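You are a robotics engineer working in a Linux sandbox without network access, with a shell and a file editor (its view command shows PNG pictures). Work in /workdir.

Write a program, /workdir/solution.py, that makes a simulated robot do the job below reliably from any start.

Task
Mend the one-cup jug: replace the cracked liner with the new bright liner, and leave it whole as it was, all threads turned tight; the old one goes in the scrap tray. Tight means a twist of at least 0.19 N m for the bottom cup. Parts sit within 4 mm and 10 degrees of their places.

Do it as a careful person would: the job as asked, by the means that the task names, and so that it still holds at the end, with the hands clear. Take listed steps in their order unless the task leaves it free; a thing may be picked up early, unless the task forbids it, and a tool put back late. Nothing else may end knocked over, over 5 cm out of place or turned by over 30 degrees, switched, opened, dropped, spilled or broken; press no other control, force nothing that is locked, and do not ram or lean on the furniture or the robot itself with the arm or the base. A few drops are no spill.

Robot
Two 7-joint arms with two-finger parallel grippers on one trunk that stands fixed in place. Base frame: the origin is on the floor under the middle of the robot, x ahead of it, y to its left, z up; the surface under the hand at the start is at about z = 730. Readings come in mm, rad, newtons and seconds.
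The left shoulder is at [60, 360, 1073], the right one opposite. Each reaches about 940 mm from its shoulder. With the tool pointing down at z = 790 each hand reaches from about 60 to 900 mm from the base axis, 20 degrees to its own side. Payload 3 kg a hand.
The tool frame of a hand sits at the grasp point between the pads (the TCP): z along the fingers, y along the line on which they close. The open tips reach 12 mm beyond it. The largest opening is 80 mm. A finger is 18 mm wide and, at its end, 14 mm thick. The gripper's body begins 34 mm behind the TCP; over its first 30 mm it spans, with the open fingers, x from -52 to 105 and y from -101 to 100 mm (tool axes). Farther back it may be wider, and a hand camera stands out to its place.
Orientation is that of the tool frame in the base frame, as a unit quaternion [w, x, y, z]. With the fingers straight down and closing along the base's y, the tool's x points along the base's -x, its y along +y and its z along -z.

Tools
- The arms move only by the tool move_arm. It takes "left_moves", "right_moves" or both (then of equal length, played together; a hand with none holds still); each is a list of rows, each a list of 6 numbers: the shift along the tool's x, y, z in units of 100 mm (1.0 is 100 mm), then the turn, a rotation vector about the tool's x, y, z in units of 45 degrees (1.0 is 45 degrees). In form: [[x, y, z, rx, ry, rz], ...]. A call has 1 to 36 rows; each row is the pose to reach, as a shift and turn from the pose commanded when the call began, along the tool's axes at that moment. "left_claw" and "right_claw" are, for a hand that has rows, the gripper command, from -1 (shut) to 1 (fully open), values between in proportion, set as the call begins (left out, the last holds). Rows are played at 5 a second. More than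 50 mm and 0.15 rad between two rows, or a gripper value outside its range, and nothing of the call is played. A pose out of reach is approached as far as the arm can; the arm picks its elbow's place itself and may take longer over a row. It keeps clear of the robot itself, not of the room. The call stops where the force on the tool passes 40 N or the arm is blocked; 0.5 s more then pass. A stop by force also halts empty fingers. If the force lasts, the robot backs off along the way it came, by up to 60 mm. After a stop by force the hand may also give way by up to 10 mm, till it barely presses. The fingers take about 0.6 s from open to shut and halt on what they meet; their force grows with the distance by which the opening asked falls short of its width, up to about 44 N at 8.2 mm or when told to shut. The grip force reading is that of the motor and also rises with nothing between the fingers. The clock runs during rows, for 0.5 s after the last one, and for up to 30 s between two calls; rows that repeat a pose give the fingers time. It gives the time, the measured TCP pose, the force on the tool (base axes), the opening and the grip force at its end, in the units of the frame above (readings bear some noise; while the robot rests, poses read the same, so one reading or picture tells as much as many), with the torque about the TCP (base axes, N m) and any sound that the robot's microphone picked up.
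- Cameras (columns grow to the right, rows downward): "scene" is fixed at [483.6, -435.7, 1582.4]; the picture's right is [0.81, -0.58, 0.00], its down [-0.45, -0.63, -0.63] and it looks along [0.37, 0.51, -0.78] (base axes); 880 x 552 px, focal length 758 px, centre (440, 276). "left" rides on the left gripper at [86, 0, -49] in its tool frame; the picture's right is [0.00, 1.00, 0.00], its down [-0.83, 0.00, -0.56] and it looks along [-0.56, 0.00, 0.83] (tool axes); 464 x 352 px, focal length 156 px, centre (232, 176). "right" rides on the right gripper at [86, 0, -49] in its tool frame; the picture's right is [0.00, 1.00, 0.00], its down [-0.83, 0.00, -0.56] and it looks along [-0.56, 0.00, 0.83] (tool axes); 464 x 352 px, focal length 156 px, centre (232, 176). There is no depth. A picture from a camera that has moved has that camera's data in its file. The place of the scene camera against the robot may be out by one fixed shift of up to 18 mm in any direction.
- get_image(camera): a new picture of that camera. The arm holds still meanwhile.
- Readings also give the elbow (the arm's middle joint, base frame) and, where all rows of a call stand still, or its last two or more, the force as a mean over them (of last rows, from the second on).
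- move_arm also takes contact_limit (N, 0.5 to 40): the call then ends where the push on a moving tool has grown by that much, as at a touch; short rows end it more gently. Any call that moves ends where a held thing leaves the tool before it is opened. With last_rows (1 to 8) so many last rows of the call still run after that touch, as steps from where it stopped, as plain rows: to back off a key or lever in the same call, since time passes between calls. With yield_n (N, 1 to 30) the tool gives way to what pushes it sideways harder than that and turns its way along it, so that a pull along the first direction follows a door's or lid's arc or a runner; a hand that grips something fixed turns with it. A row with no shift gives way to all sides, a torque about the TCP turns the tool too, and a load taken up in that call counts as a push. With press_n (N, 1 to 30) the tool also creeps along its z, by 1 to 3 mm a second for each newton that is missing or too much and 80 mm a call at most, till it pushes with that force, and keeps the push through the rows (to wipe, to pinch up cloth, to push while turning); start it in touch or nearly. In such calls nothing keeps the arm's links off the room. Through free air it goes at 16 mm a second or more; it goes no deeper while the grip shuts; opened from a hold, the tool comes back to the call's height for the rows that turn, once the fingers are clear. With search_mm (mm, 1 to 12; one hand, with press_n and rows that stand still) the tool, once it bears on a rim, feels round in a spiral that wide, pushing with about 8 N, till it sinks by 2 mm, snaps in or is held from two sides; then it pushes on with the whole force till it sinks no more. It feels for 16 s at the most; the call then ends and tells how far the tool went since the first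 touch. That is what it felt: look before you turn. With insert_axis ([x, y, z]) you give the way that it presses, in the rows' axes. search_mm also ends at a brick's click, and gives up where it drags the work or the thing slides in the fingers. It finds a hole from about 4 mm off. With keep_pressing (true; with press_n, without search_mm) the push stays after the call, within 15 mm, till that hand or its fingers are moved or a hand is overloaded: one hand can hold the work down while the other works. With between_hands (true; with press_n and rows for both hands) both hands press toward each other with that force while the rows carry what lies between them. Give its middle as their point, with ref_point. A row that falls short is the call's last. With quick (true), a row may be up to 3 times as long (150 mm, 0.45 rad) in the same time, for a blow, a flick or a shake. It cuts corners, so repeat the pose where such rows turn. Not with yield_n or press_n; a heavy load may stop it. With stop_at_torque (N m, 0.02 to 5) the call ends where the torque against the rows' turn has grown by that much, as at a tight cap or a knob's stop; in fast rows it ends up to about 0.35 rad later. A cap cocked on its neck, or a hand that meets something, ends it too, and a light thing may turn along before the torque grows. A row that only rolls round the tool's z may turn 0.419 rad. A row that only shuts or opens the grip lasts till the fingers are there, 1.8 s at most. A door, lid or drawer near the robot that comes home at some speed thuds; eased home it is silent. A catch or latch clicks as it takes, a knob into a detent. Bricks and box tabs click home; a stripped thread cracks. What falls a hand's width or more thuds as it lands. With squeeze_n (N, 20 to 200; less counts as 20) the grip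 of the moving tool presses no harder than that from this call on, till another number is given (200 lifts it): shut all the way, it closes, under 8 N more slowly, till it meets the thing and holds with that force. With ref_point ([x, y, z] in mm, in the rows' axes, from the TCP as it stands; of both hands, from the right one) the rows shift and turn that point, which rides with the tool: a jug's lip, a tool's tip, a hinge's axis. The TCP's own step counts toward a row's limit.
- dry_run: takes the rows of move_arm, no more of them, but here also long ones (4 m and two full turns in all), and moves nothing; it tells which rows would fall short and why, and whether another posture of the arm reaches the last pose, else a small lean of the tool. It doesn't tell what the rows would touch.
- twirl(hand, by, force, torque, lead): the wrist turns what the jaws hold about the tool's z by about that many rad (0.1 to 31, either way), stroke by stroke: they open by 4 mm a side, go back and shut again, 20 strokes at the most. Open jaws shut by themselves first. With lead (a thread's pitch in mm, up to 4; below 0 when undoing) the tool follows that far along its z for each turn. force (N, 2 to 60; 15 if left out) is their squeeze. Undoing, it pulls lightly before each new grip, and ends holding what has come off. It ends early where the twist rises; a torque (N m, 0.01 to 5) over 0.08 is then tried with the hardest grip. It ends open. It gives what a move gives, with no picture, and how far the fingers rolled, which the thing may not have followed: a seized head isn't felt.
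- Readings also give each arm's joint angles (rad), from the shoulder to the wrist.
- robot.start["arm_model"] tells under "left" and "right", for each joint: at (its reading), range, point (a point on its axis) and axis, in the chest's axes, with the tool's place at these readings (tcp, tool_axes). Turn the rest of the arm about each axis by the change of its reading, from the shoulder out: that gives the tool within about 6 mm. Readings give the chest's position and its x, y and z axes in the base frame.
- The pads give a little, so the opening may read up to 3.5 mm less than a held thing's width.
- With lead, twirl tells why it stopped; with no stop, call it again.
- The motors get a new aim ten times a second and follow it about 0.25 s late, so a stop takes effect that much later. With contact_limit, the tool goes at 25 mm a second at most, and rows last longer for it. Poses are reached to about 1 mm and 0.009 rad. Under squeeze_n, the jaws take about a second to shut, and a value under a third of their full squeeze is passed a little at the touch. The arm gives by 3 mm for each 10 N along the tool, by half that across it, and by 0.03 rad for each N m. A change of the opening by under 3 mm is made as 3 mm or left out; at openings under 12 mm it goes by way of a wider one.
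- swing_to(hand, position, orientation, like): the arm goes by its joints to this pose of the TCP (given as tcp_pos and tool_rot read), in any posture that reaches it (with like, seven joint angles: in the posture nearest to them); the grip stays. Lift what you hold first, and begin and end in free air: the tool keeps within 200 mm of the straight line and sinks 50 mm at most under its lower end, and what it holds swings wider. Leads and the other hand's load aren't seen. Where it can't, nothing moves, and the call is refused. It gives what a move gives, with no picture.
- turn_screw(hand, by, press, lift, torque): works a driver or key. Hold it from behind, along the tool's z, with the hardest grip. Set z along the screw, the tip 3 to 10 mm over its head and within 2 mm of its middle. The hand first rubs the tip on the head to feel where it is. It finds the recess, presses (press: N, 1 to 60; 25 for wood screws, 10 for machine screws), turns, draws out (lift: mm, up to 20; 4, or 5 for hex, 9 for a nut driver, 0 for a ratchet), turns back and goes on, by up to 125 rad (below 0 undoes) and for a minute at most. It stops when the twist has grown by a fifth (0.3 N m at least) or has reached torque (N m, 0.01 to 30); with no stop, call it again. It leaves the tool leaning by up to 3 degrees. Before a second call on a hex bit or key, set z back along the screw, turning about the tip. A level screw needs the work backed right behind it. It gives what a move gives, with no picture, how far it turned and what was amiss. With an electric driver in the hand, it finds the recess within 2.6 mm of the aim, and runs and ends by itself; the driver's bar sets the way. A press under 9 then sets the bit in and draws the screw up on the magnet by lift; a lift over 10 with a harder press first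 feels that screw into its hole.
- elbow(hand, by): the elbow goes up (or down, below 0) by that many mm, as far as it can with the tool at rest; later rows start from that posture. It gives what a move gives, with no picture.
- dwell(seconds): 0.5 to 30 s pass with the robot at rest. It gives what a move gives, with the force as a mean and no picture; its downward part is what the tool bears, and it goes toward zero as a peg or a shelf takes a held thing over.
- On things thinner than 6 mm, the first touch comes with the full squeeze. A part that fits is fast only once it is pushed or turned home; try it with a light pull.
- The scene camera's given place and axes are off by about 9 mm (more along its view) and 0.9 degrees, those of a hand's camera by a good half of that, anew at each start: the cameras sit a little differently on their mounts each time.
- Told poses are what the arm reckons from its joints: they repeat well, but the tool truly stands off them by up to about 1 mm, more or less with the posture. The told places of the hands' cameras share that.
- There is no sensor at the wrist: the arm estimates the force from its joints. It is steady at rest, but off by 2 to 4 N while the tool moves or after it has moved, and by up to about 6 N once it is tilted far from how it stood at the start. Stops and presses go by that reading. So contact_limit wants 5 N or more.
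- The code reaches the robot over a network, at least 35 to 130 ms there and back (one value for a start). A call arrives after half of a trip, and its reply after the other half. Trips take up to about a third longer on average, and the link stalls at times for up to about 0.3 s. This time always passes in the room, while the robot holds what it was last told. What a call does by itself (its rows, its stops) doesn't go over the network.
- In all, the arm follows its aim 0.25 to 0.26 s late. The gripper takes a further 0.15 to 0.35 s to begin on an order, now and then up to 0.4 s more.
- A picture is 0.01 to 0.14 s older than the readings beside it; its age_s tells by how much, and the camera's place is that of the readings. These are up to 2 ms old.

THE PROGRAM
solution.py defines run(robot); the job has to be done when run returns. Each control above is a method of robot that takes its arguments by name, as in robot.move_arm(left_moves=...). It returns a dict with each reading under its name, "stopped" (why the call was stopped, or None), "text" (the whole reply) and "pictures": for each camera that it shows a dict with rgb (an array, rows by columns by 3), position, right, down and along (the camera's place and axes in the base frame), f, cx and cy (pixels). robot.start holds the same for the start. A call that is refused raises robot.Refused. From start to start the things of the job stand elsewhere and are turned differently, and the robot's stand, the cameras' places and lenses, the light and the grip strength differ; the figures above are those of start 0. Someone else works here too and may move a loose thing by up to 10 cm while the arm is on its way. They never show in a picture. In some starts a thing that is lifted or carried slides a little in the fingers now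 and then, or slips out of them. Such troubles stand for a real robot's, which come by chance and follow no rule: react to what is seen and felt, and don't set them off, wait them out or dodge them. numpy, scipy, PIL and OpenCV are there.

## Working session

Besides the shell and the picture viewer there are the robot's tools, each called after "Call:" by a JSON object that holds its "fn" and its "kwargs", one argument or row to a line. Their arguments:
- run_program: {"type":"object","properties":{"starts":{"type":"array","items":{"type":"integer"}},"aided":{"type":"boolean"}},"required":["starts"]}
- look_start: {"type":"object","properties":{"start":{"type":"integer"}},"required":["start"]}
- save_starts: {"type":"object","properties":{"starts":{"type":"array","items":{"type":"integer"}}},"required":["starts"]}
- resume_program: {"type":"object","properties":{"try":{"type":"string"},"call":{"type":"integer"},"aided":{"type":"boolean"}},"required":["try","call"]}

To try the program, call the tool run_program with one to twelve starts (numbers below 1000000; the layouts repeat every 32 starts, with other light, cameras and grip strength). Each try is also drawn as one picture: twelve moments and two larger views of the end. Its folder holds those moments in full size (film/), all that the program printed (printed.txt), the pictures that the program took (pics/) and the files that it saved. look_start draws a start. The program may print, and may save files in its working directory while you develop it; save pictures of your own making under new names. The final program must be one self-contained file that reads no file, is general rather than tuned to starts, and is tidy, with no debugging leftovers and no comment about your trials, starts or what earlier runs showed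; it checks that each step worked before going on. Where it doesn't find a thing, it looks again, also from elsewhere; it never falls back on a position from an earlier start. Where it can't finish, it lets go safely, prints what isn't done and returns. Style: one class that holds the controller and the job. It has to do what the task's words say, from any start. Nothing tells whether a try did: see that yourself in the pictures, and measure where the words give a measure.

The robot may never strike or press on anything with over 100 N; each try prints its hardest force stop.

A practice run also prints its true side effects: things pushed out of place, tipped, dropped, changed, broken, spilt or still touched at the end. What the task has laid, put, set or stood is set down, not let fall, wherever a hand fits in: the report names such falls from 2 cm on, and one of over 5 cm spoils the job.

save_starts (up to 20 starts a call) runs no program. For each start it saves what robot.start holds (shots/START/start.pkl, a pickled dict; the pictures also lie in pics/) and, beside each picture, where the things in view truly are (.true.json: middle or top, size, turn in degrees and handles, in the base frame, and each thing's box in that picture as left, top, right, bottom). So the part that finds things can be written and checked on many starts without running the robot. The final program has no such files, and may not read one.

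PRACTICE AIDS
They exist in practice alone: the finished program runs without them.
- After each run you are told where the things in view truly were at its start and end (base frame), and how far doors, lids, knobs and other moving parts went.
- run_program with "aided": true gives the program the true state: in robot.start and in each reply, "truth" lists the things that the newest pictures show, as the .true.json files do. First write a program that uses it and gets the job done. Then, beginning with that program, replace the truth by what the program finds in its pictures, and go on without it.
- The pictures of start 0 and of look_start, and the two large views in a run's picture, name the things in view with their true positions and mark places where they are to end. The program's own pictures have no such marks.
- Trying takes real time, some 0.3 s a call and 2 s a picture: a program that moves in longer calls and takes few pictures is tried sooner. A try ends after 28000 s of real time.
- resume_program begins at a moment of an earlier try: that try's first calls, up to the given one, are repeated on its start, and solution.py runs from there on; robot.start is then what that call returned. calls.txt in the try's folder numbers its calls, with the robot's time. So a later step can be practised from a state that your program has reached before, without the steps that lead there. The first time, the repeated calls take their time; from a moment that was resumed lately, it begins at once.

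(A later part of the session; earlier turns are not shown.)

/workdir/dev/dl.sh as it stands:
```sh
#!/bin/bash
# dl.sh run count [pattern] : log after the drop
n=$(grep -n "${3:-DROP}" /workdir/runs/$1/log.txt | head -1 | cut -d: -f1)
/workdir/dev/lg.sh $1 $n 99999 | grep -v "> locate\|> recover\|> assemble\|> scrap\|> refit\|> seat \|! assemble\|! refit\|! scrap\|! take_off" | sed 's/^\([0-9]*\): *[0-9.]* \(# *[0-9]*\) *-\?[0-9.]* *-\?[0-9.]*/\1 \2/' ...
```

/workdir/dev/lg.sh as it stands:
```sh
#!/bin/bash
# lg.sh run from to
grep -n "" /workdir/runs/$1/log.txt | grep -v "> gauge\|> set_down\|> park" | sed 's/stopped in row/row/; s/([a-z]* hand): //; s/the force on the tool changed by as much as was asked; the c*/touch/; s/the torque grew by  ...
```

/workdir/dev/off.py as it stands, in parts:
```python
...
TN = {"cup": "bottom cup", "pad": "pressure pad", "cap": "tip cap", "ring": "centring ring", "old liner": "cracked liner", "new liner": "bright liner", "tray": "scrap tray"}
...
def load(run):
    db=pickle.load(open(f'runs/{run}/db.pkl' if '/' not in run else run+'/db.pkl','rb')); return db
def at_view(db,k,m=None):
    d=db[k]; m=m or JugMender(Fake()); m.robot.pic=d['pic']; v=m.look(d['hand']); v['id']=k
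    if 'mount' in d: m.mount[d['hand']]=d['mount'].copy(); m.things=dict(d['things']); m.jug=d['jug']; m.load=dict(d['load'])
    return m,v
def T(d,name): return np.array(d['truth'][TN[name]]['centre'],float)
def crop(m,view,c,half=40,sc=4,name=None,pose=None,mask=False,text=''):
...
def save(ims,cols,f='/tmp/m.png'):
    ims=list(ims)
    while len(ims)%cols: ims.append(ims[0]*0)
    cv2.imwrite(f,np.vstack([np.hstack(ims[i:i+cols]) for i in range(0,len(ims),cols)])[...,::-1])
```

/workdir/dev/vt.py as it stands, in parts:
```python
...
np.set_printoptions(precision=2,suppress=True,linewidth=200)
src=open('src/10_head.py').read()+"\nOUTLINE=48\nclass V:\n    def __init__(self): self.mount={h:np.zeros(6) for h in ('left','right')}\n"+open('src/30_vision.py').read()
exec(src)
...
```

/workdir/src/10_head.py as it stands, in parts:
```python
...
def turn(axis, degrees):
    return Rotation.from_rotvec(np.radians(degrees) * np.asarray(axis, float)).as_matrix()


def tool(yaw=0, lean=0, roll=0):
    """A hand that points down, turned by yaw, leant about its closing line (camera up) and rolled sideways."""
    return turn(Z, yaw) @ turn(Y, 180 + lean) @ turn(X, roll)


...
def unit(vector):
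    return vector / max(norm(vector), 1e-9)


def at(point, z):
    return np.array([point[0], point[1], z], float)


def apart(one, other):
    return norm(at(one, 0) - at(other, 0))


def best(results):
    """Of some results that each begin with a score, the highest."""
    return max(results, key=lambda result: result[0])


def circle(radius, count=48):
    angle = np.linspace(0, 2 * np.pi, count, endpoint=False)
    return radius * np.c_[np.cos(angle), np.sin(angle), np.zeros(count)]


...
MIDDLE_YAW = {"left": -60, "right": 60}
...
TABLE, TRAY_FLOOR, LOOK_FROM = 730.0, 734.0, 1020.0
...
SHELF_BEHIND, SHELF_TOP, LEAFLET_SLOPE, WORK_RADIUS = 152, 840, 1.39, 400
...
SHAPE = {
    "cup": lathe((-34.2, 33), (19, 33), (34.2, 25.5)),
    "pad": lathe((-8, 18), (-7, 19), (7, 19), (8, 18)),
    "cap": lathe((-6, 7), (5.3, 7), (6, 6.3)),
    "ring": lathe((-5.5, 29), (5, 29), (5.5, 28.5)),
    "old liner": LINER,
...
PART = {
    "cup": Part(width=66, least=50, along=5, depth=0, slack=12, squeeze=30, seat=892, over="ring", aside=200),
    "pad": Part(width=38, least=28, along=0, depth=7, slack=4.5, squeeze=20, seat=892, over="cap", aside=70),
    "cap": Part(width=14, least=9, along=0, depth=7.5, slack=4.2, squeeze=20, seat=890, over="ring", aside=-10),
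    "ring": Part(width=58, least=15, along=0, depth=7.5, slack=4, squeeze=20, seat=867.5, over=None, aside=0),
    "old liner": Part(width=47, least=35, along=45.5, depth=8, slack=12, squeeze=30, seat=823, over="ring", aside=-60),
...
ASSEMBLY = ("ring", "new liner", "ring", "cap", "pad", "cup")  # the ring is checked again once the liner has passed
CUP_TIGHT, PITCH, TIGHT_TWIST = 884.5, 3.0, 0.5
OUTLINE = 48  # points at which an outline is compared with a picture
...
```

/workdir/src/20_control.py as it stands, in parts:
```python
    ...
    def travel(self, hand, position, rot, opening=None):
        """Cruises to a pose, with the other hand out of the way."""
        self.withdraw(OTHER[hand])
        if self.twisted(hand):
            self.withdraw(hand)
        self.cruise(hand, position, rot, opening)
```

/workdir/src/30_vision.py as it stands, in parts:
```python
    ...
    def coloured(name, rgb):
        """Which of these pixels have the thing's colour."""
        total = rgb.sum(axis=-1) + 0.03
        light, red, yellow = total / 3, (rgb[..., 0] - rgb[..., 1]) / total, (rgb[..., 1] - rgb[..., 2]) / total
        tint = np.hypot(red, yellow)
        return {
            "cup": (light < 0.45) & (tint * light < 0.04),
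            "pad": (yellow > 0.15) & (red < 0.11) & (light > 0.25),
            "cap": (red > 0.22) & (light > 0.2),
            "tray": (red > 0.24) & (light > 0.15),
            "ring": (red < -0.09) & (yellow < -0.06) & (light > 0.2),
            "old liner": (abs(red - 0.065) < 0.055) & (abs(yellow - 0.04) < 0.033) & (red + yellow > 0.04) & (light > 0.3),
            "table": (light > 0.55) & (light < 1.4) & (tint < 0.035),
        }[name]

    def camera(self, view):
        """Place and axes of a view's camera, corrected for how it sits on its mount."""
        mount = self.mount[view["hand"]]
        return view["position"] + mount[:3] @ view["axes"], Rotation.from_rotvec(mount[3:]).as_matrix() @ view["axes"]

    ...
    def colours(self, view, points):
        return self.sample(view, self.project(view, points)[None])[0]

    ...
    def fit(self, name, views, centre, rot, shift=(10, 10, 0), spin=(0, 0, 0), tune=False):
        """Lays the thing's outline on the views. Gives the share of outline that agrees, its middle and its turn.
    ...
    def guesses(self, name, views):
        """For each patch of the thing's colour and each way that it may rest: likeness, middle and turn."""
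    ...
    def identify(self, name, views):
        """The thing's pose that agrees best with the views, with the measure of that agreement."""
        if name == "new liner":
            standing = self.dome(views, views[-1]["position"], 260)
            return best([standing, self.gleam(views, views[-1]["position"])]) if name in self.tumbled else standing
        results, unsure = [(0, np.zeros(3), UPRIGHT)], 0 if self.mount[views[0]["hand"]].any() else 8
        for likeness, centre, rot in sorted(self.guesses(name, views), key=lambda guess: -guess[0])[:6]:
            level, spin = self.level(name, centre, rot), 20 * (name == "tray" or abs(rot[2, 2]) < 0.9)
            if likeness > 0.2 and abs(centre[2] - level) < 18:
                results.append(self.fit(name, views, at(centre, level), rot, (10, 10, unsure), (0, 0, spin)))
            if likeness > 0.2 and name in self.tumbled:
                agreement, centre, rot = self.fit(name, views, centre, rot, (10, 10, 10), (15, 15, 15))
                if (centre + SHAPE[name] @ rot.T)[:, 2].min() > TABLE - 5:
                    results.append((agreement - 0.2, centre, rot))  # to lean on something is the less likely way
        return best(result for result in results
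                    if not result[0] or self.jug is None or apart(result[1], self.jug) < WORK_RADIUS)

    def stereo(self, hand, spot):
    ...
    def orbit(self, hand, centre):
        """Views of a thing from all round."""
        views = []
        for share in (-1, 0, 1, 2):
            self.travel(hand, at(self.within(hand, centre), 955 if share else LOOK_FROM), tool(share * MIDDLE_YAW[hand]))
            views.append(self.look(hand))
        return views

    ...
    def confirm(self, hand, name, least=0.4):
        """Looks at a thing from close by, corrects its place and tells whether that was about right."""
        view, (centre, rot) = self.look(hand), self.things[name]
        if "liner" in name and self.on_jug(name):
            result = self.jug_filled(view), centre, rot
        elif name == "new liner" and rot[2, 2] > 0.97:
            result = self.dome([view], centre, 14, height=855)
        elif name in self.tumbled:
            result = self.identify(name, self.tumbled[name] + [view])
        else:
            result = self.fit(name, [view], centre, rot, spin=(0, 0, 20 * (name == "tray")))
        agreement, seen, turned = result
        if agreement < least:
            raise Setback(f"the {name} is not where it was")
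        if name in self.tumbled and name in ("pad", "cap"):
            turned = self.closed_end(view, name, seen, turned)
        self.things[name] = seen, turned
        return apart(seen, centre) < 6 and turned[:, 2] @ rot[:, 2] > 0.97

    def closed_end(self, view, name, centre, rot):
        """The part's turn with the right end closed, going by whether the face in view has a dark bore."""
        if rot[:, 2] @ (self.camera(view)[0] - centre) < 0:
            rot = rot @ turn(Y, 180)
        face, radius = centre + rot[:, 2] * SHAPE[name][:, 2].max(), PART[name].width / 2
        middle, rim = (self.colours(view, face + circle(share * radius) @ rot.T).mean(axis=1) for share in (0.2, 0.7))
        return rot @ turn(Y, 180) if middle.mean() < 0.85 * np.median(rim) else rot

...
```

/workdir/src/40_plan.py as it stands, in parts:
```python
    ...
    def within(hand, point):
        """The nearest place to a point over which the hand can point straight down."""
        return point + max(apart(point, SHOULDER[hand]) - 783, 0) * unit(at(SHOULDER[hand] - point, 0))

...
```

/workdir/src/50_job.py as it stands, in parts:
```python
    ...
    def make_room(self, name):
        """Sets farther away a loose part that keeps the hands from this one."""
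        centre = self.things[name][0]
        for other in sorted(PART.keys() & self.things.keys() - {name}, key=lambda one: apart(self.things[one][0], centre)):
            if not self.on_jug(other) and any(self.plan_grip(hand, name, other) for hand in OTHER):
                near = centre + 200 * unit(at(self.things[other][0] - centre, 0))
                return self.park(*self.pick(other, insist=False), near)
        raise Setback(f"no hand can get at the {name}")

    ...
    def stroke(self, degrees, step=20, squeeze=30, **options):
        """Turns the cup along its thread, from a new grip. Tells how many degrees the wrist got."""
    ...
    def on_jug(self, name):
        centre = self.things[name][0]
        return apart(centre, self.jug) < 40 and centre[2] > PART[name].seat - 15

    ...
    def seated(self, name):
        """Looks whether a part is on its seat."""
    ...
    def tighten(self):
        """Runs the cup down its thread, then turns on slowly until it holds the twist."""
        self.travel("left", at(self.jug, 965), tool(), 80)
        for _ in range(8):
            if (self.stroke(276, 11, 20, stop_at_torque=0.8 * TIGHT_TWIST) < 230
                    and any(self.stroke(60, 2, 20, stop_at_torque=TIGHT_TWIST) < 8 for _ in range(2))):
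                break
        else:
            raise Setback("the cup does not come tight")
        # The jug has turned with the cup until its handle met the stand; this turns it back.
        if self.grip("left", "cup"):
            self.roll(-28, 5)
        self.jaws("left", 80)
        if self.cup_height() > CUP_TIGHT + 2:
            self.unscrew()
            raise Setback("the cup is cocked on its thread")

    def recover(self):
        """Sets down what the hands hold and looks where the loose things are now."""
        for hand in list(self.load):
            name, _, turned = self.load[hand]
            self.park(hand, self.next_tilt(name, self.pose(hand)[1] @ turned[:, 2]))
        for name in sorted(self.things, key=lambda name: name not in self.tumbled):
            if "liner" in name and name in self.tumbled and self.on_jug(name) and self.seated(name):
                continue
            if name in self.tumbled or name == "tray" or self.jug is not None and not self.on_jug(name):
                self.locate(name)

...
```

Call:
{"fn": "resume_program", "kwargs": {
  "try": "048_start106",
  "call": 257,
  "aided": true
}}

```text
start 106: the program ran to its end; ended at 562 s after 190 calls; force stops 0; side effects: rw cup is still touched; picture: runs/050_start106/film.png
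truly, at the start (base frame, mm): one-cup jug middle [708.0, 110.0, 802.0], turned -90.0 degrees; bright liner middle [725.0, 274.0, 799.0], turned -92.0 degrees; bottom cup middle [708.0, 130.0, 885.0], turned -90.0 degrees; scrap top [664.0, -108.0, 734.0], turned -108.0 degrees; scrap tray middle [664.0, -108.0, 747.0], turned -108.0 degrees
truly, at the end (base frame, mm): one-cup jug middle [699.0, 112.0, 802.0], turned -119.0 degrees; bottom cup middle [709.0, 130.0, 885.0], turned -117.0 degrees; cracked liner middle [690.0, -115.0, 757.0], turned -16.0 degrees; scrap top [664.0, -108.0, 734.0], turned -108.0 degrees; leaflet middle [965.0, 82.0, 973.0], turned -91.0 degrees; scrap tray middle [664.0, -108.0, 747.0], turned -108.0 degrees
-2 -0.06 0.18 0.27(j-68 r8) -0.04 0.15 -0.01(j-62 r8) -0.10 -0.35 -0.06(j-62 r14) 0.04 -0.01 -0.05(j-62 r20) -0.07 0.07 0.06(j-62 r26) -0.06 0.02 0.07(j-62 r32) 0.09 -0.05 0.11(j-62 r38) 0.03 0.15 0.08(j-62 r44) -0.06 -0.05 0.03(j-62 r50) 0.17 -0.10 0.09(j-62 r56) 0.06 -0.06 -0.04(j-62 r62)
2 0.16 0.02 -0.18(j-109 r58) 0.10 0.04 0.04(j-116 r59) 0.05 0.12 0.19(j-119 r56) -0.08 0.09 -0.07(j-119 r50) 0.10 0.20 0.04(j-119 r44) 0.13 0.16 0.01(j-119 r38) 0.00 -0.07 0.06(j-119 r32) 0.01 0.34 0.18(j-119 r26) 0.20 0.27 0.42(j-119 r20) 0.24 0.39 0.23(j-119 r15) 0.43 0.26 0.28(j-119 r9) 0.28 0.45 0.43(j-119 r3) 0.62 0.75(j-119 r2)
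-2 -0.02 0.04 0.16(j-73 r2) 0.19 0.06 0.07(j-67 r2) 0.17 -0.03 -0.37(j-62 r3) -0.21 -0.18 -0.07(j-61 r8) -0.32 -0.04 -0.06(j-61 r14) 0.02 -0.04 0.01(j-61 r20) -0.10 -0.05 -0.08(j-61 r27) 0.18 0.01 0.03(j-62 r33) 0.16 0.06 0.05(j-62 r39) 0.02 -0.02 0.21(j-62 r45) 0.01 0.07 -0.06(j-62 r51)
2 0.07 0.08 0.14(j-112 r50) -0.14 -0.04 -0.13(j-117 r50) 0.01 -0.03 0.18(j-118 r45) 0.16 0.06 0.01(j-118 r39) 0.09 0.02 -0.09(j-118 r33) 0.10 -0.03 0.08(j-119 r28) 0.18 0.18 0.06(j-119 r22) 0.31 0.31 0.25(j-119 r16) 0.29 0.23 0.32(j-119 r10) 0.42 0.38 0.42(j-119 r4) 0.46 0.87(j-119 r2)
```

```bash
cd /workdir; grep -il "crack\b\|cracks\|strip" runs/*/printed.txt runs/*/log.txt 2>/dev/null | head; echo; cut -c1-110 runs/021_start1/printed.txt | head -14;  echo; cut -c1-110 runs/022_start1/printed.txt | tail -22; grep -h "stop left.*torque\|stroke [0-9]" runs/044_start4/log.txt | cut -c1-60,100-200 | tail -12
```

```text
tw 920.4 65.1 -0.01  [] 65.0 -117.0 182.0 886.0
['fingers rolled: 13.003', 'strokes: 5']
o 917.8 65.3 0.01  [] 57.0 -115.0 172.0 886.0
g 919.1 50.2 -0.07  [] 59.0 -114.0 173.0 886.0
80 919.1 50.2 -0.06  [] 59.0 -114.0 173.0 886.0
70 919.1 50.2 -0.07  [] 59.0 -114.0 173.0 886.0
60 919.1 50.2 -0.07  [] 59.0 -114.0 173.0 886.0
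50 919.1 50.2 -0.06  [] 59.0 -114.0 173.0 886.0
40 919.1 50.2 -0.06  [] 59.0 -114.0 173.0 886.0
30 919.1 50.2 -0.06  [] 59.0 -114.0 173.0 886.0
25 919.1 50.2 -0.06  [] 59.0 -114.0 173.0 886.0
20 919.1 50.2 -0.07  [] 59.0 -114.0 173.0 886.0
15 919.1 50.2 -0.08  [] 59.0 -114.0 173.0 886.0
10 919.1 50.2 -0.05  [] 59.0 -114.0 173.0 886.0

-66 918.5 50.2 -0.07  [] -80.0 -113.0 33.0 885.0
-70 918.4 50.2 -0.08  [] -85.0 -113.0 28.0 885.0
-74 918.3 50.2 -0.05  [] -89.0 -113.0 24.0 885.0
-78 918.3 50.2 0.01  [] -92.0 -113.0 21.0 885.0
-82 918.3 50.2 -0.05  [] -97.0 -113.0 16.0 885.0
-86 918.3 50.2 -0.05  [] -101.0 -113.0 12.0 885.0
-90 918.3 50.2 -0.05  [] -104.0 -113.0 9.0 885.0
-94 918.2 50.2 0.14  [] -109.0 -113.0 4.0 885.0
-98 918.2 50.2 -0.08  [] -112.0 -113.0 1.0 885.0
-102 918.3 50.2 -0.05  [] -117.0 -113.0 -4.0 885.0
-106 918.2 50.2 -0.03  [] -120.0 -113.0 -7.0 885.0
-110 918.2 50.2 0.02  [] -124.0 -114.0 -10.0 885.0
-114 918.2 50.2 0.15  [] -129.0 -114.0 -15.0 885.0
-118 918.2 50.2 0.1  [] -133.0 -115.0 -18.0 885.0
-122 918.2 50.2 0.11  [] -136.0 -117.0 -19.0 885.0
-126 918.2 50.2 0.23  [] -140.0 -118.0 -22.0 885.0
-130 918.2 50.2 0.14  [] -144.0 -118.0 -26.0 885.0
-134 918.0 50.2 0.5  [] -148.0 -118.0 -30.0 885.0
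-138 917.5 50.4 1.3  [] -149.0 -119.0 -30.0 885.0
back 917.4 50.4 1.15  [] -149.0 -119.0 -30.0 885.0
back 917.6 50.4 0.48  [] -148.0 -118.0 -30.0 885.0
back 917.7 50.4 -0.17  [] -145.0 -116.0 -29.0 885.0
 424.5 #275 -0.3  0.6    stroke 276 258.97692339913215 [757.
 438.6 #280 -0.3  0.6    stroke 276 259.3206980762106 [757.2
 452.9 #285 -0.3  0.6    stroke 276 258.97692339913215 [757.
 463.5 #289 -0.1  0.6      stop left [757.6, 131.6, 890.4] se grew by the amount asked; the commanded pose is  None [-1.7, 1.7, 1.6]
 465.1 #290 -0.1  0.6    stroke 276 122.72755971702233 [757.
 472.1 #294  0.1  0.6      stop left [757.8, 130.5, 889.3] s grew by the amount asked; the commanded pose is n None [-0.6, 0.6, 2.0]
 473.8 #295  0.1  0.6    stroke 60 3.781521447863426 [757.9,
```

```bash
cd /workdir; W=150 dev/dl.sh 047_start0 42; cat dev/show.py | head -30; cat dev/off.py
```

```text
66 #106 DROP ('cap', 'take_off', 'left', 'up') [757.5 80.3 916.2]
67 #109 ! park left ('the cap slipped out of the fingers')
71 #113 identify cap [24, 25] q 0.94 [756.6 79.7 890. ] axis [0. 0. 1.] err [-1.4 -0.3 0. ] tt 0
73 #118 identify tray [26, 27] q 0.81 [ 792.8 -165.6 747.5] axis [0. 0. 1.] err [-0.2 0.4 0.5] tt 0
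75 #123 identify new liner [28, 29] q 0.53 [649.3 187.3 799. ] axis [0. 0. 1.] err [-1.7 0.3 0. ] tt 0
77 #127 identify cup [30, 31] q 0.87 [593.1 304.7 764.2] axis [0. 0. 1.] err [-0.9 -0.3 0.2] tt 0
79 #131 identify pad [32, 33] q 0.87 [578.9 125.1 738. ] axis [0. 0. 1.] err [-0.1 0.1 0. ] tt 0
80 #131 > take_off cap
81 #131 > pick cap
82 #132 plan_grip left cap (([756.6, 79.7, 897.5]), ([ 0., -0., 0.]))
83 #134 identify cap [24, 25, 34] q 0.62 [756.2 79.8 891.9] axis [ 1. 0. -0.1] err [-1.8 -0.2 1.9] tt 0
84 #134 confirm left cap False
85 #135 plan_grip left cap (([752.2, 79.7, 899.4]), ([ 1. , -32. , 1.8]))
86 #137 identify cap [24, 25, 35] q 0.81 [756.4 79.8 890. ] axis [0. 0. 1.] err [-1.6 -0.2 0. ] tt 0
87 #137 confirm left cap False
88 #138 plan_grip left cap (([756.4, 79.8, 897.5]), ([ 0., -0., 0.]))
89 #140 identify cap [24, 25, 36] q 0.59 [756.3 80. 892. ] axis [ 0.3 -0.9 -0.1] err [-1.7 -0. 2. ] tt 0
90 #140 confirm left cap False
91 #141 plan_grip left cap (([755. , 83.7, 899.4]), ([-30.1, -10.7, -70.4]))
92 #143 identify cap [24, 25, 37] q 0.00 [0. 0. 0.] axis [0. 0. 1.] err [-758. -80. -890.] tt 0
93 #143 ! confirm left cap ('the cap is not where it was')
94 #143 ! pick cap ('the cap is not where it was')
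98 #147 identify cap [38, 39] q 0.94 [756.5 79.5 890. ] axis [0. 0. 1.] err [-1.5 -0.5 0. ] tt 0
100 #152 identify tray [40, 41] q 0.82 [ 792.9 -165.5 747.5] axis [0. 0. 1.] err [-0.1 0.5 0.5] tt 0
102 #157 identify new liner [42, 43] q 0.54 [649.7 187.4 799. ] axis [0. 0. 1.] err [-1.3 0.4 0. ] tt 0
104 #161 identify cup [44, 45] q 0.87 [593.1 304.5 764.2] axis [0. 0. 1.] err [-0.9 -0.5 0.2] tt 0
106 #165 identify pad [46, 47] q 0.88 [578.9 124.9 738. ] axis [0. 0. 1.] err [-0.1 -0.1 0. ] tt 0
107 #165 > take_off cap
108 #165 > pick cap
109 #166 plan_grip left cap (([756.5, 79.5, 897.5]), ([ 0., -0., 0.]))
110 #168 identify cap [38, 39, 48] q 0.62 [755.9 80. 891.3] axis [-1. -0. 0.1] err [-2.1 -0. 1.3] tt 0
111 #168 confirm left cap False
112 #169 plan_grip left cap (([751.9, 79.9, 899.4]), ([ 1. , -32. , 1.7]))
113 #171 identify cap [38, 39, 49] q 0.80 [756.2 79.7 890. ] axis [0. 0. 1.] err [-1.8 -0.3 0. ] tt 0
114 #171 confirm left cap False
115 #172 plan_grip left cap (([756.2, 79.7, 897.5]), ([ 0., -0., 0.]))
116 #174 identify cap [38, 39, 50] q 0.61 [755.9 79.9 892.2] axis [ 1. 0. -0.] err [-2.1 -0.1 2.2] tt 0
117 #174 confirm left cap False
118 #175 plan_grip left cap (([751.9, 79.8, 899.4]), ([ 0.9, -32. , 1.6]))
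119 #177 identify cap [38, 39, 51] q 0.80 [756.3 79.6 890. ] axis [0. 0. 1.] err [-1.7 -0.4 0. ] tt 0
120 #177 confirm left cap False
121 #178 plan_grip left cap (([756.3, 79.6, 897.5]), ([ 0., -0., 0.]))
import pickle,sys,numpy as np,cv2
from PIL import Image
# show.py out scale cols crop run:tag[:k] ...
out,sc,cols=sys.argv[1],float(sys.argv[2]),int(sys.argv[3]); x0,y0,x1,y1=map(int,sys.argv[4].split(',')); ims=[];C={}
for a in sys.argv[5:]:
    r,tag,*k=a.split(':'); db=C.setdefault(r,None) or pickle.load(open(f'runs/{r}/db.pkl','rb')); C[r]=db
    L=[(i,d) for i,d in enumerate(db) if d['tag']==tag or str(i)==tag]
    if k: L=[L[int(j)] for j in k[0].split(',')]
    for i,d in L:
        im=cv2.resize(np.ascontiguousarray(d['pic']['rgb'][y0:y1,x0:x1]),None,fx=sc,fy=sc,interpolation=cv2.INTER_CUBIC); cv2.putText(im,f'{r} {i} {d["tag"]}',(2,10),0,0.35,(255,255,0)); ims.append(im)
while len(ims)%cols: ims.append(ims[0]*0)
Image.fromarray(np.vstack([np.hstack(ims[i:i+cols]) for i in range(0,len(ims),cols)])).save(out)
import pickle,glob,sys,time
exec("".join(open(f).read() for f in sorted(glob.glob('src/[1-5]0_*.py'))))
np.set_printoptions(precision=2,suppress=True,linewidth=200)
TN = {"cup": "bottom cup", "pad": "pressure pad", "cap": "tip cap", "ring": "centring ring", "old liner": "cracked liner", "new liner": "bright liner", "tray": "scrap tray"}
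class Fake:
    start={}
    def get_image(s,camera): return {'pictures':{camera:s.pic}}
def load(run):
    db=pickle.load(open(f'runs/{run}/db.pkl' if '/' not in run else run+'/db.pkl','rb')); return db
def at_view(db,k,m=None):
    d=db[k]; m=m or JugMender(Fake()); m.robot.pic=d['pic']; v=m.look(d['hand']); v['id']=k
    if 'mount' in d: m.mount[d['hand']]=d['mount'].copy(); m.things=dict(d['things']); m.jug=d['jug']; m.load=dict(d['load'])
    return m,v
def T(d,name): return np.array(d['truth'][TN[name]]['centre'],float)
def crop(m,view,c,half=40,sc=4,name=None,pose=None,mask=False,text=''):
    u=m.project(view,c); x0,y0=(u-half).astype(int).clip(0,[464-2*half,352-2*half])
    rgb=view['rgb'][y0:y0+2*half,x0:x0+2*half]
    im=cv2.resize((rgb*100).clip(0,255).astype(np.uint8),None,fx=sc,fy=sc,interpolation=cv2.INTER_CUBIC)
    if mask is not False:
        k=m.coloured(name,view['rgb']) if mask is True else mask
        k=cv2.resize(k[y0:y0+2*half,x0:x0+2*half].astype(np.uint8),None,fx=sc,fy=sc,interpolation=cv2.INTER_NEAREST)
        cv2.drawContours(im,cv2.findContours(k,cv2.RETR_LIST,cv2.CHAIN_APPROX_NONE)[0],-1,(255,0,255),1)
    if pose is not None:
        P=m.project(view,pose[0]+SHAPE[name]@pose[1].T); H=P[ConvexHull(P,qhull_options='QJ').vertices]
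        cv2.polylines(im,[(((H-[x0,y0]+.5)*sc-.5)*16).astype(np.int32)],True,(0,255,0),1,cv2.LINE_AA,4)
    cv2.putText(im,text,(2,12),0,0.4,(255,255,0)); return im
def save(ims,cols,f='/tmp/m.png'):
    ims=list(ims)
    while len(ims)%cols: ims.append(ims[0]*0)
    cv2.imwrite(f,np.vstack([np.hstack(ims[i:i+cols]) for i in range(0,len(ims),cols)])[...,::-1])
```

```bash
cd /workdir; cat > dev/t15.py <<'EOF'
exec(open('dev/off.py').read())
db=load('047_start0'); ims=[]
m=None; vs=[]
for k in (24,25,34,35,36):
    m,v=at_view(db,k,m); vs.append(v)
m,_=at_view(db,34,m); m.tumbled['cap']=[]
c=np.array([756.6,79.7,890.])
for v in vs: ims.append(crop(m,v,c,24,6,'cap',(c,UPRIGHT),True,str(v['id'])))
save(ims,5)
for g in sorted(m.guesses('cap',vs[:3]),key=lambda g:-g[0])[:8]: print(round(g[0],2),g[1],g[2][:,2])
print(m.fit('cap',vs[:3],c,UPRIGHT)[:2], m.fit('cap',vs[2:3],c,UPRIGHT)[:2])
EOF
python3 dev/t15.py
```

```text
0.96 [758.63  79.95 889.  ] [ 0.5  -0.87  0.  ]
0.95 [758.63  79.95 889.  ] [0.77 0.64 0.  ]
0.94 [758.63  79.95 889.  ] [ 0.17 -0.98  0.  ]
0.94 [758.63  79.95 889.  ] [ 0.77 -0.64  0.  ]
0.93 [758.63  79.95 889.  ] [-0.17 -0.98  0.  ]
0.92 [758.63  79.95 889.  ] [ 0.94 -0.34  0.  ]
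0.92 [758.63  79.95 889.  ] [-0.5   0.87  0.  ]
0.92 [758.63  79.95 889.  ] [1. 0. 0.]
(np.float64(0.8873363690849262), array([756.85,  79.72, 890.  ])) (np.float64(0.9255627579778642), array([757.73,  79.87, 890.  ]))
```

View /tmp/m.png

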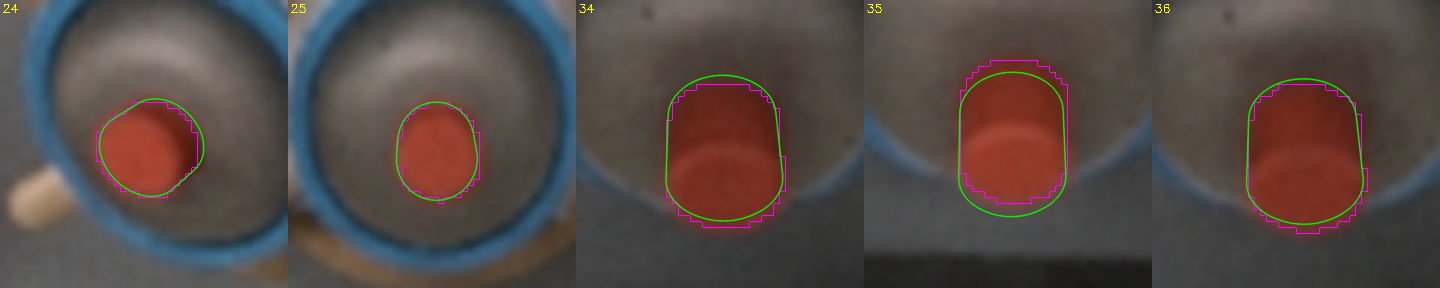

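```bash
cd /workdir; W=140 dev/dl.sh 047_start21 200 | grep -v "identify tray\|identify cup\|identify new\|stop left" | head -48; echo; W=140 dev/dl.sh 047_start11 200 | grep -v "identify tray\|identify cup\|identify new\|identify pad\|identify cap" | head -22
```

```text
52 # 92 DROP ('pad', 'take_off', 'left', 'over') [664.6 42.9 932.9]
53 # 95 ! park left ('the pad slipped out of the fingers')
57 # 99 identify pad [22, 23] q 0.31 [995.1 39.1 950.2] axis [-0.1 0.1 1. ] err [288.1 9.1 58.2] tt 0 (stale)
58 #103 identify pad [24, 25] q 0.29 [1006.2 30.6 943.6] axis [ 0.7 -0.1 0.7] err [299.2 0.6 51.6] tt 0 (stale)
59 #107 identify pad [26, 27] q 0.25 [1072.2 87.3 922.7] axis [-0.3 -0.1 1. ] err [365.2 57.3 30.7] tt 0 (stale)
60 #111 identify pad [28, 29] q 0.93 [463.1 122.7 738. ] axis [0. 0. 1.] err [-1.9 -0.3 0. ] tt 180
67 #125 > take_off pad
68 #125 > take_off cap
69 #125 > pick cap
70 #126 plan_grip left cap (([708.1, 30.4, 897.5]), ([ 0., -0., 0.]))
71 #128 fit cap [36] q 0.95 [707.6 30.7 890. ] moved [-0.5 0.3 0. ] err [0.6 0.7 0. ] tt 0 
72 #128 confirm left cap True
73 #130 feel left [707.7, 30.5, 897.3] above -0.2
74 #131 grip left cap [707.8, 30.5, 897.4] w 13.2
76 #132 plan_parking left (([558.3, 30.4, 743.9]), ([ 0., -0., 0.]))
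78 #135 fit cap [37] q 0.78 [558.3 30.3 912.1] moved [0. 0. 0.5] err [1.3 0.3 1.1] tt 0 
81 #137 feel left [558.2, 30.9, 743.5] above 4.1
83 #139 > pick old liner left
84 #140 plan_grip left old liner (([708.1, 30.4, 887.2]), ([ 0., -0., 0.]))
85 #143 confirm left old liner True
86 #145 feel left [708.9, 30.5, 887.0] above -0.2
87 #146 grip left old liner [708.2, 30.1, 887.1] w 43.4
88 #146 > hand_over
89 #153 grip right old liner [518.8, -39.4, 990.4] w 45.8
90 #157 plan_scrapping right (([ 599. , -184.1, 758. ]), ([ 0. , -0. , 88.5]))
91 #159 fit tray [39] q 0.37 [ 598.6 -183.9 747.5] moved [-0.4 0.1 0. ] err [1.6 1.1 0.5] tt 0 
92 #159 confirm right tray True
94 #161 stop right [598.8, -183.6, 757.1] row 11 touchNone [2.0, -2.3, 0.1]
95 #161 feel right [598.8, -183.6, 757.1] above 3.1
97 #168 identify old liner [40, 41] q 0.78 [ 609.9 -181.9 757.5] axis [0. 1. 0.] err [ 2.9 2.1 -0.5] tt 90
99 #171 fit ring [42] q 0.97 [708. 30.6 867.5] moved [-0.1 0.3 0. ] err [ 1. 0.6 -0.5] tt 0 
100 #171 confirm left ring True
101 #171 seated ring True
105 #175 > pick new liner
106 #176 plan_grip left new liner (([747.4, 254.5, 852.5]), ([ 0., -0., 0.]))
107 #179 confirm left new liner True
108 #181 feel left [748.5, 255.9, 851.6] above -0.9
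109 #182 grip left new liner [748.3, 256.1, 851.8] w 46.0
111 #183 plan_seating left (([707.9, 30.6, 887.2]), ([ 0., -0., 0.]))
113 #187 plan_seating left (([707.9, 30.6, 887.2]), ([ 0., -0., 0.]))
114 #188 feel left [707.8, 30.6, 1018.3] above 0.1
115 #189 feel left [708.0, 30.7, 912.0] above -0.2
116 #190 feel left [708.0, 30.7, 912.0] above 0.0
117 #191 feel left [708.2, 30.0, 887.1] above -0.1
118 #195 confirm left new liner True
119 #195 seated new liner True
120 #197 fit ring [48] q 0.68 [708.3 30.1 867.5] moved [ 0.2 -0.3 0. ] err [ 0.3 0.1 -0.5] tt 0 
121 #197 confirm left ring True

79 #127 DROP ('old liner', 'scrap', 'right', 'over') [709. -95.6 993.5]
83 #136 identify old liner [24, 25] q 0.76 [710.7 -95.4 803. ] axis [0. 0. 1.] err [ 1.7 -0.4 0. ] tt 0
95 #158 > pick old liner left
96 #159 plan_grip left old liner (([710.1, -95.4, 856.5]), ([ 0., -4., 0.]))
97 #161 identify old liner [24, 25, 36] q 0.24 [ 768.8 -106.5 757.5] axis [ 1. -0.2 0. ] err [ 59.8 -11.5 -45.5] tt 0
98 #161 ! confirm left old liner ('the old liner is not where it was')
99 #161 ! pick old liner left ('the old liner is not where it was')
103 #165 identify old liner [37, 38] q 0.75 [710.4 -95.8 803. ] axis [0. 0. 1.] err [ 1.4 -0.8 0. ] tt 0
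115 #187 > pick old liner left
116 #188 plan_grip left old liner (([709.9, -95.8, 856.5]), ([ 0., -4., 0.]))
117 #190 identify old liner [37, 38, 49] q 0.24 [ 769.1 -102.4 757.5] axis [ 1. -0.2 0. ] err [ 60.1 -7.4 -45.5] tt 0
118 #190 ! confirm left old liner ('the old liner is not where it was')
119 #190 ! pick old liner left ('the old liner is not where it was')
123 #194 identify old liner [50, 51] q 0.76 [710.4 -95.7 803. ] axis [0. 0. 1.] err [ 1.4 -0.7 0. ] tt 0
135 #216 > pick old liner left
136 #217 plan_grip left old liner (([709.8, -95.7, 856.5]), ([ 0., -4., 0.]))
137 #219 identify old liner [50, 51, 62] q 0.25 [ 768.1 -106.3 757.5] axis [ 1. -0.2 0. ] err [ 59.1 -11.3 -45.5] tt 0
138 #219 ! confirm left old liner ('the old liner is not where it was')
139 #219 ! pick old liner left ('the old liner is not where it was')
143 #223 identify old liner [63, 64] q 0.76 [710.4 -95.7 803. ] axis [0. 0. 1.] err [ 1.4 -0.7 0. ] tt 0
155 #245 > pick old liner left
156 #246 plan_grip left old liner (([709.8, -95.7, 856.5]), ([ 0., -4., 0.]))
```

```bash
cd /workdir; grep -n "pad" runs/047_start21/log.txt | sed -n '14,30p' | cut -c1-170; cat > dev/t15.py <<'EOF'
exec(open('dev/off.py').read())
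db=load('047_start21'); ims=[]
for k,d in enumerate(db):
    if d['tag'].endswith('confirm left pad') and 'pick' in d['tag'] and len(ims)<5:
        m,v=at_view(db,k); c=T(d,'pad'); ims.append(crop(m,v,c,48,3,'pad',(m.things['pad'][0],UPRIGHT),False,str(k)+' '+str(d['truth'][TN['pad']]['tilt'])))
        face=m.things['pad'][0]+8*Z
        print(k,[round(float(np.median(m.colours(v,face+circle(r)).mean(axis=1))),2) for r in (1,3,5,7,9,11,13,15,17)])
save(ims,5)
EOF
python3 dev/t15.py
```

```text
60: 172.9 #111  0.0 -0.1      identify pad [28, 29] q 0.93 [463.1 122.7 738. ] axis [0. 0. 1.] err [-1.9 -0.3  0. ] truetilt 180
67: 190.7 #125 -0.1 -0.1  > take_off pad
140: 331.1 #215  0.3  0.6    > refit pad
141: 331.1 #215  0.3  0.6      > pick pad
142: 331.1 #216  0.3  0.6        plan_grip left pad (array([463.1, 122.7, 745. ]), array([ 0., -0.,  0.]))
143: 336.0 #219  0.3  0.6          identify pad [28, 29, 52] q 0.76 [463.1 123.  741.8] axis [ 0. -0.  1.] err [-1.9 -0.   3.8] truetilt 180
144: 336.0 #219  0.3  0.6        confirm left pad False
145: 336.0 #220  0.3  0.6        plan_grip left pad (array([459.4, 123. , 749.8]), array([  0., -32.,   0.]))
146: 342.7 #224 -0.8  0.6          identify pad [28, 29, 53] q 0.89 [463.6 122.8 738. ] axis [0. 0. 1.] err [-1.4 -0.2  0. ] truetilt 180
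147: 342.7 #224 -0.8  0.6        confirm left pad True
149: 348.9 #227 -0.7  0.6        grip left pad [460.6, 122.7, 745.5] w 35.9
156: 363.6 #235 -0.5  0.6        > locate pad
157: 369.3 #240 -0.9  0.6          identify pad [55, 56] q 0.85 [439.1  74.2 749. ] axis [1.  0.1 0. ] err [ 1.1 -0.8  0. ] truetilt 90
158: 369.3 #240 -0.9  0.6      > pick pad
159: 369.3 #241 -0.9  0.6        plan_grip left pad (array([445.2,  74.5, 754. ]), array([-3.4, 59.9,  3.3]))
160: 374.3 #244 -0.5  0.6          identify pad [55, 56, 57] q 0.78 [440.5  75.6 749. ] axis [1. 0. 0.] err [2.5 0.6 0. ] truetilt 90
161: 374.3 #244 -0.5  0.6        confirm left pad True
21 [1.11, 1.11, 1.12, 1.12, 1.12, 1.13, 1.14, 1.14, 1.16]
52 [0.36, 0.38, 0.39, 0.42, 1.0, 1.05, 1.04, 1.03, 0.99]
53 [0.43, 0.4, 0.42, 0.81, 1.0, 1.03, 1.08, 1.1, 1.1]
57 [1.26, 1.26, 1.26, 1.25, 1.21, 1.14, 0.93, 0.92, 0.93]
59 [0.47, 0.48, 0.49, 0.48, 1.05, 1.12, 1.13, 1.12, 1.14]
```

View /tmp/m.png

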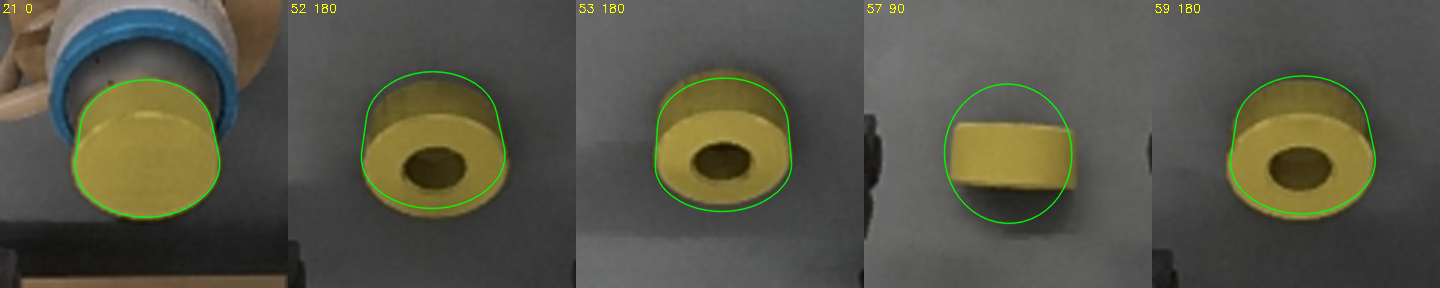

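```bash
cd /workdir; cat > dev/t15.py <<'EOF'
exec(open('dev/off.py').read())
import collections as C
R=C.defaultdict(list)
for run in sorted(glob.glob('runs/04[2-7]_*/db.pkl')):
    db=pickle.load(open(run,'rb'))
    for k,d in enumerate(db):
        for name in ('pad','cap'):
            if 'confirm left '+name in d['tag'] or 'confirm right '+name in d['tag']:
                t=d['truth'].get(TN[name])
                if not t or TN[name] not in d['seen'] or 10<t['tilt']<170: continue
                m,v=at_view(db,k); c=np.array(t['centre'],float); c[2]=m.things[name][0][2] if abs(m.things[name][0][2]-c[2])<2 else c[2]
                q,c,_=m.fit(name,[v],c,UPRIGHT)
                if q<0.35: continue
                face,radius=c+Z*SHAPE[name][:,2].max(),PART[name].width/2
                mid,rim=(m.colours(v,face+circle(s*radius)).mean(axis=1) for s in (0.2,0.7))
                R[name,t['tilt']>90].append(mid.mean()/np.median(rim))
for k,v in R.items(): print(k,len(v),np.percentile(v,[0,2,50,98,100]))
EOF
python3 dev/t15.py
```

```text
('pad', False) 113 [0.97 0.97 0.99 1.01 1.01]
('cap', False) 170 [0.97 0.98 1.   1.02 1.03]
('pad', True) 9 [0.33 0.34 0.41 0.43 0.43]
```

```bash
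cd /workdir; python3 - <<'EOF'
import re
def sub(f,a,b):
    s=open(f).read(); assert s.count(a)==1,(f,a,s.count(a)); open(f,'w').write(s.replace(a,b))
V='src/30_vision.py'; J='src/50_job.py'
sub(V,'''        for likeness, centre, rot in sorted(self.guesses(name, views), key=lambda guess: -guess[0])[:6]:
''','''        guesses = sorted(self.guesses(name, views), key=lambda guess: -guess[0] - 0.2 * (guess[2] is UPRIGHT))
        for likeness, centre, rot in guesses[:6]:
''')
sub(V,'''        return best(result for result in results
                    if not result[0] or self.jug is None or apart(result[1], self.jug) < WORK_RADIUS)
''','''        agreement, centre, rot = best(result for result in results
                                      if not result[0] or self.jug is None or apart(result[1], self.jug) < WORK_RADIUS)
        if name in BORED and rot[:, 2] @ self.things[name][1][:, 2] < -0.5:
            rot = rot @ turn(Y, 180)
        return agreement, centre, rot
''')
sub(V,'''            result = self.identify(name, self.tumbled[name] + [view])
''','''            views = self.tumbled[name] + [view]
            result = self.identify(name, views)
            if name != "new liner":
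                result = best([result, self.fit(name, views, centre, rot, spin=(0, 0, 20 * (abs(rot[2, 2]) < 0.9)))])
''')
sub(V,'''        if name in self.tumbled and name in ("pad", "cap"):
''','''        if name in BORED:
''')
sub(V,'''        """The part's turn with the right end closed, going by whether the face in view has a dark bore."""
        if rot[:, 2] @ (self.camera(view)[0] - centre) < 0:
            rot = rot @ turn(Y, 180)
''','''        """The part's turn with the right end closed, going by whether a face that is in view has a dark bore."""
        facing = rot[:, 2] @ unit(self.camera(view)[0] - centre)
        if abs(facing) < 0.35:
            return rot
        rot = rot if facing > 0 else rot @ turn(Y, 180)
''')
sub(V,'''            "old liner": (abs(red - 0.065) < 0.055) & (abs(yellow - 0.04) < 0.033) & (red + yellow > 0.04) & (light > 0.3),
''','''            "old liner": ((abs(red - 0.065) < 0.055) & (abs(yellow - 0.04) < 0.033)
                          & (red + yellow > 0.04) & (light > 0.3)),
''')
sub(V,'''        for share in (-1, 0, 1, 2):
            self.travel(hand, at(self.within(hand, centre), 955 if share else LOOK_FROM), tool(share * MIDDLE_YAW[hand]))
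''','''        for yaw in MIDDLE_YAW[hand] * np.arange(-1, 3):
            self.travel(hand, at(self.within(hand, centre), 955 if yaw else LOOK_FROM), tool(yaw))
''')
sub('src/10_head.py','''CUP_TIGHT, PITCH''','''BORED = ("pad", "cap")  # their two ends have the same outline, but one has a bore
CUP_TIGHT, PITCH''')
sub(J,'''        centre = self.things[name][0]
        for other in sorted(PART.keys() & self.things.keys() - {name}, key=lambda one: apart(self.things[one][0], centre)):
''','''        centre, others = self.things[name][0], PART.keys() & self.things.keys() - {name}
        for other in sorted(others, key=lambda other: apart(self.things[other][0], centre)):
''')
sub(J,'''            if "liner" in name and name in self.tumbled and self.on_jug(name) and self.seated(name):''','''            if name in self.tumbled and self.on_jug(name) and self.seated(name):''')
sub(J,'''        """Runs the cup down its thread, then turns on slowly until it holds the twist."""''','''        """Runs the cup down its thread, then turns on slowly until it has held the twist twice."""''')
sub(J,'''                    and any(self.stroke(60, 2, 20, stop_at_torque=TIGHT_TWIST) < 8 for _ in range(2))):''','''                    and sum(self.stroke(60, 2, 20, stop_at_torque=TIGHT_TWIST) < 8 for _ in range(3)) >= 2):''')
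EOF
grep -n "def seated" -A16 src/50_job.py; W=150 dev/dl.sh 047_start12 300 | grep -v "identify tray\|identify cup\|identify pad\|identify cap\|fit ring\|confirm left ring" | head -60
```

```text
254:    def seated(self, name):
255-        """Looks whether a part is on its seat."""
256-        self.things[name] = at(self.jug, PART[name].seat), UPRIGHT
257-        self.tumbled.pop(name, None)
258-        view_from = at(self.jug, max(self.points(name)[:, 2].max(), 884) + 38)
259-        if norm(self.pose("left")[0] - view_from) < 40:
260-            self.move("left", view_from, tool(), 80)
261-        else:
262-            self.travel("left", view_from, tool(), 80)
263-        with contextlib.suppress(Setback):
264-            if self.confirm("left", name, least=0.35) and apart(self.things[name][0], self.jug) < 4.5:
265-                return True
266-        self.tumbled[name] = []
267-        return False
268-
269-    def assemble(self):
270-        """Puts the parts back in their order; each has to be seen on its seat before the next one comes."""
```

```bash
cd /workdir; cat runs/047_start12/printed.txt | head; W=150 dev/dl.sh 047_start12 300 "slipped" | grep -v "identify tray\|identify cup\|identify pad\|identify cap\|fit ring\|confirm left ring\|feel " | head -60
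```

```text
plan [('new liner', 'assemble', 'left', 'over')]
Setback: the new liner slipped out of the fingers.
Setback: the new liner slipped out of the fingers.
Setback: the new liner slipped out of the fingers.
Setback: the new liner slipped out of the fingers.
Setback: the fingers did not close on the new liner.
Stopped: the new liner is nowhere to be seen. Not done: put the jug together, tighten the cup.
rel yaw 186.0
103 #160 ! seat left ('the new liner slipped out of the fingers')
108 #165 identify new liner [35, 36] q 0.64 [861.8 -8.3 799. ] axis [0. 0. 1.] err [ 0.8 -0.3 0. ] tt 0
120 #185 seated ring True
123 #189 identify new liner [46, 47] q 0.65 [861.9 -7.9 799. ] axis [0. 0. 1.] err [0.9 0.1 0. ] tt 0
124 #189 > pick new liner
125 #190 plan_grip left new liner (([858.3, -6.9, 862.2]), ([ -7.2, -27. , -15. ]))
126 #192 confirm left new liner True
128 #195 grip left new liner [854.2, -6.4, 863.1] w 42.6
130 #196 plan_seating left (([754.6, 80.6, 890. ]), ([ 0., -28., 0.]))
131 #197 stop left [853.6, -6.1, 899.9] row 3 the held thing left the tool; the commanded pose is now the [0.5, -3.2, -1.5]
132 #197 ! seat left ('the new liner slipped out of the fingers')
137 #202 identify new liner [49, 50] q 0.61 [862.9 -7.8 799. ] axis [0. 0. 1.] err [ 0.9 -0.8 0. ] tt 0
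149 #222 seated ring True
152 #226 identify new liner [60, 61] q 0.63 [862.4 -8. 799. ] axis [0. 0. 1.] err [ 0.4 -1. 0. ] tt 0
153 #226 > pick new liner
154 #227 plan_grip left new liner (([858.8, -7. , 862.2]), ([ -7.2, -27. , -15. ]))
155 #229 confirm left new liner True
157 #232 grip left new liner [855.4, -6.1, 862.8] w 42.6
159 #233 plan_seating left (([753.8, 80.2, 890. ]), ([ 0., -28., 0.]))
160 #234 stop left [855.6, -5.8, 903.3] row 3 the held thing left the tool; the commanded pose is now the [0.5, -2.2, 0.3]
161 #234 ! seat left ('the new liner slipped out of the fingers')
166 #239 identify new liner [63, 64] q 0.67 [860.9 -10.7 799. ] axis [0. 0. 1.] err [0.9 0.3 0. ] tt 0
178 #259 seated ring True
181 #263 identify new liner [74, 75] q 0.65 [860.8 -10.8 799. ] axis [0. 0. 1.] err [0.8 0.2 0. ] tt 0
182 #263 > pick new liner
183 #264 plan_grip left new liner (([857.2, -9.8, 862.2]), ([ -7.2, -27. , -15. ]))
184 #266 confirm left new liner True
186 #269 grip left new liner [853.1, -9.0, 863.5] w 42.2
188 #270 plan_seating left (([753.8, 80.4, 890. ]), ([ 0., -28., 0.]))
189 #271 stop left [853.1, -9.3, 899.8] row 3 the held thing left the tool; the commanded pose is now the [0.6, -3.1, 0.6]
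190 #271 ! seat left ('the new liner slipped out of the fingers')
195 #276 identify new liner [77, 78] q 0.55 [813.7 45.9 799. ] axis [0. 0. 1.] err [-21.3 18.9 2. ] tt 31
207 #296 seated ring True
210 #300 identify new liner [88, 89] q 0.58 [814.4 46.9 799. ] axis [0. 0. 1.] err [-20.6 19.9 2. ] tt 31
211 #300 > pick new liner
212 #301 plan_grip left new liner (([812.7, 46.9, 852.3]), ([ 0., -12., 0.]))
213 #303 confirm left new liner True
215 #307 grip left new liner [809.1, 45.9, 853.3] w 67.6
216 #310 grip left new liner [809.1, 45.9, 853.3] w 67.3
217 #310 ! pick new liner ('the fingers did not close on the new liner')
222 #315 identify new liner [91, 92] q 0.25 [ 600.6 -102.6 753.5] axis [-0. -1. 0.] err [-350.4 -135.6 -0.5] tt 90
223 #319 identify new liner [93, 94] q 0.24 [589.3 128.2 753.5] axis [-0. -1. 0.] err [-361.7 95.2 -0.5] tt 90
224 #323 identify new liner [95, 96] q 0.30 [ 594.2 -176.7 753.5] axis [-0.3 0.9 0. ] err [-356.8 -209.7 -0.5] tt 90
225 #327 identify new liner [97, 98] q 0.35 [612.9 273.7 799. ] axis [0. 0. 1.] err [-338.1 240.7 45. ] tt 90
226 #331 identify new liner [99, 100] q 0.23 [ 597.1 -184.4 753.5] axis [-0.3 1. 0. ] err [-353.9 -217.4 -0.5] tt 90
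227 #335 identify new liner [101, 102] q 0.25 [ 624.1 -168.4 753.5] axis [-0.3 1. 0. ] err [-326.9 -201.4 -0.5] tt 90
228 #340 identify new liner [103, 104] q 0.21 [ 595. -177.3 753.5] axis [ 0.3 -0.9 0. ] err [-356. -210.3 -0.5] tt 90
229 #345 identify new liner [105, 106] q 0.30 [641.5 448.5 799. ] axis [0. 0. 1.] err [-309.5 415.5 45. ] tt 90
230 #349 identify new liner [107, 108] q 0.54 [615.6 298.2 799. ] axis [0. 0. 1.] err [-335.4 265.2 45. ] tt 90
231 #353 identify new liner [109, 110] q 0.26 [663. 465.8 799. ] axis [0. 0. 1.] err [-288. 432.8 45. ] tt 90
232 #358 identify new liner [111, 112] q 0.25 [ 605.1 -171. 753.5] axis [ 0.3 -1. 0. ] err [-345.9 -204. -0.5] tt 90
233 #363 identify new liner [113, 114] q 0.36 [408. -30.9 753.5] axis [0. 1. 0.] err [-543. -63.9 -0.5] tt 90
234 #367 identify new liner [115, 116] q 0.20 [695.6 471.6 753.5] axis [ 0.2 -1. 0. ] err [-255.4 438.6 -0.5] tt 90
235 #371 identify new liner [117, 118] q 0.36 [ 410. -117.6 753.5] axis [0. 1. 0.] err [-541. -150.6 -0.5] tt 90
236 #376 identify new liner [119, 120] q 0.25 [ 559.7 -197.5 753.5] axis [-0. -1. 0.] err [-391.3 -230.5 -0.5] tt 90
237 #381 identify new liner [121, 122] q 0.38 [409.7 8.2 753.5] axis [0. 1. 0.] err [-541.3 -24.8 -0.5] tt 90
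238 #386 identify new liner [123, 124] q 0.35 [ 407.7 -103.3 753.5] axis [0. 1. 0.] err [-543.3 -136.3 -0.5] tt 90
239 #390 identify new liner [125, 126] q 0.23 [ 605.6 -168.4 753.5] axis [-0.3 0.9 0. ] err [-345.4 -201.4 -0.5] tt 90
240 #395 identify new liner [127, 128] q 0.42 [618.1 339.5 799. ] axis [0. 0. 1.] err [-332.9 306.5 45. ] tt 90
241 #399 identify new liner [129, 130] q 0.22 [507.7 143.6 753.5] axis [-0. -1. 0.] err [-443.3 110.6 -0.5] tt 90
```

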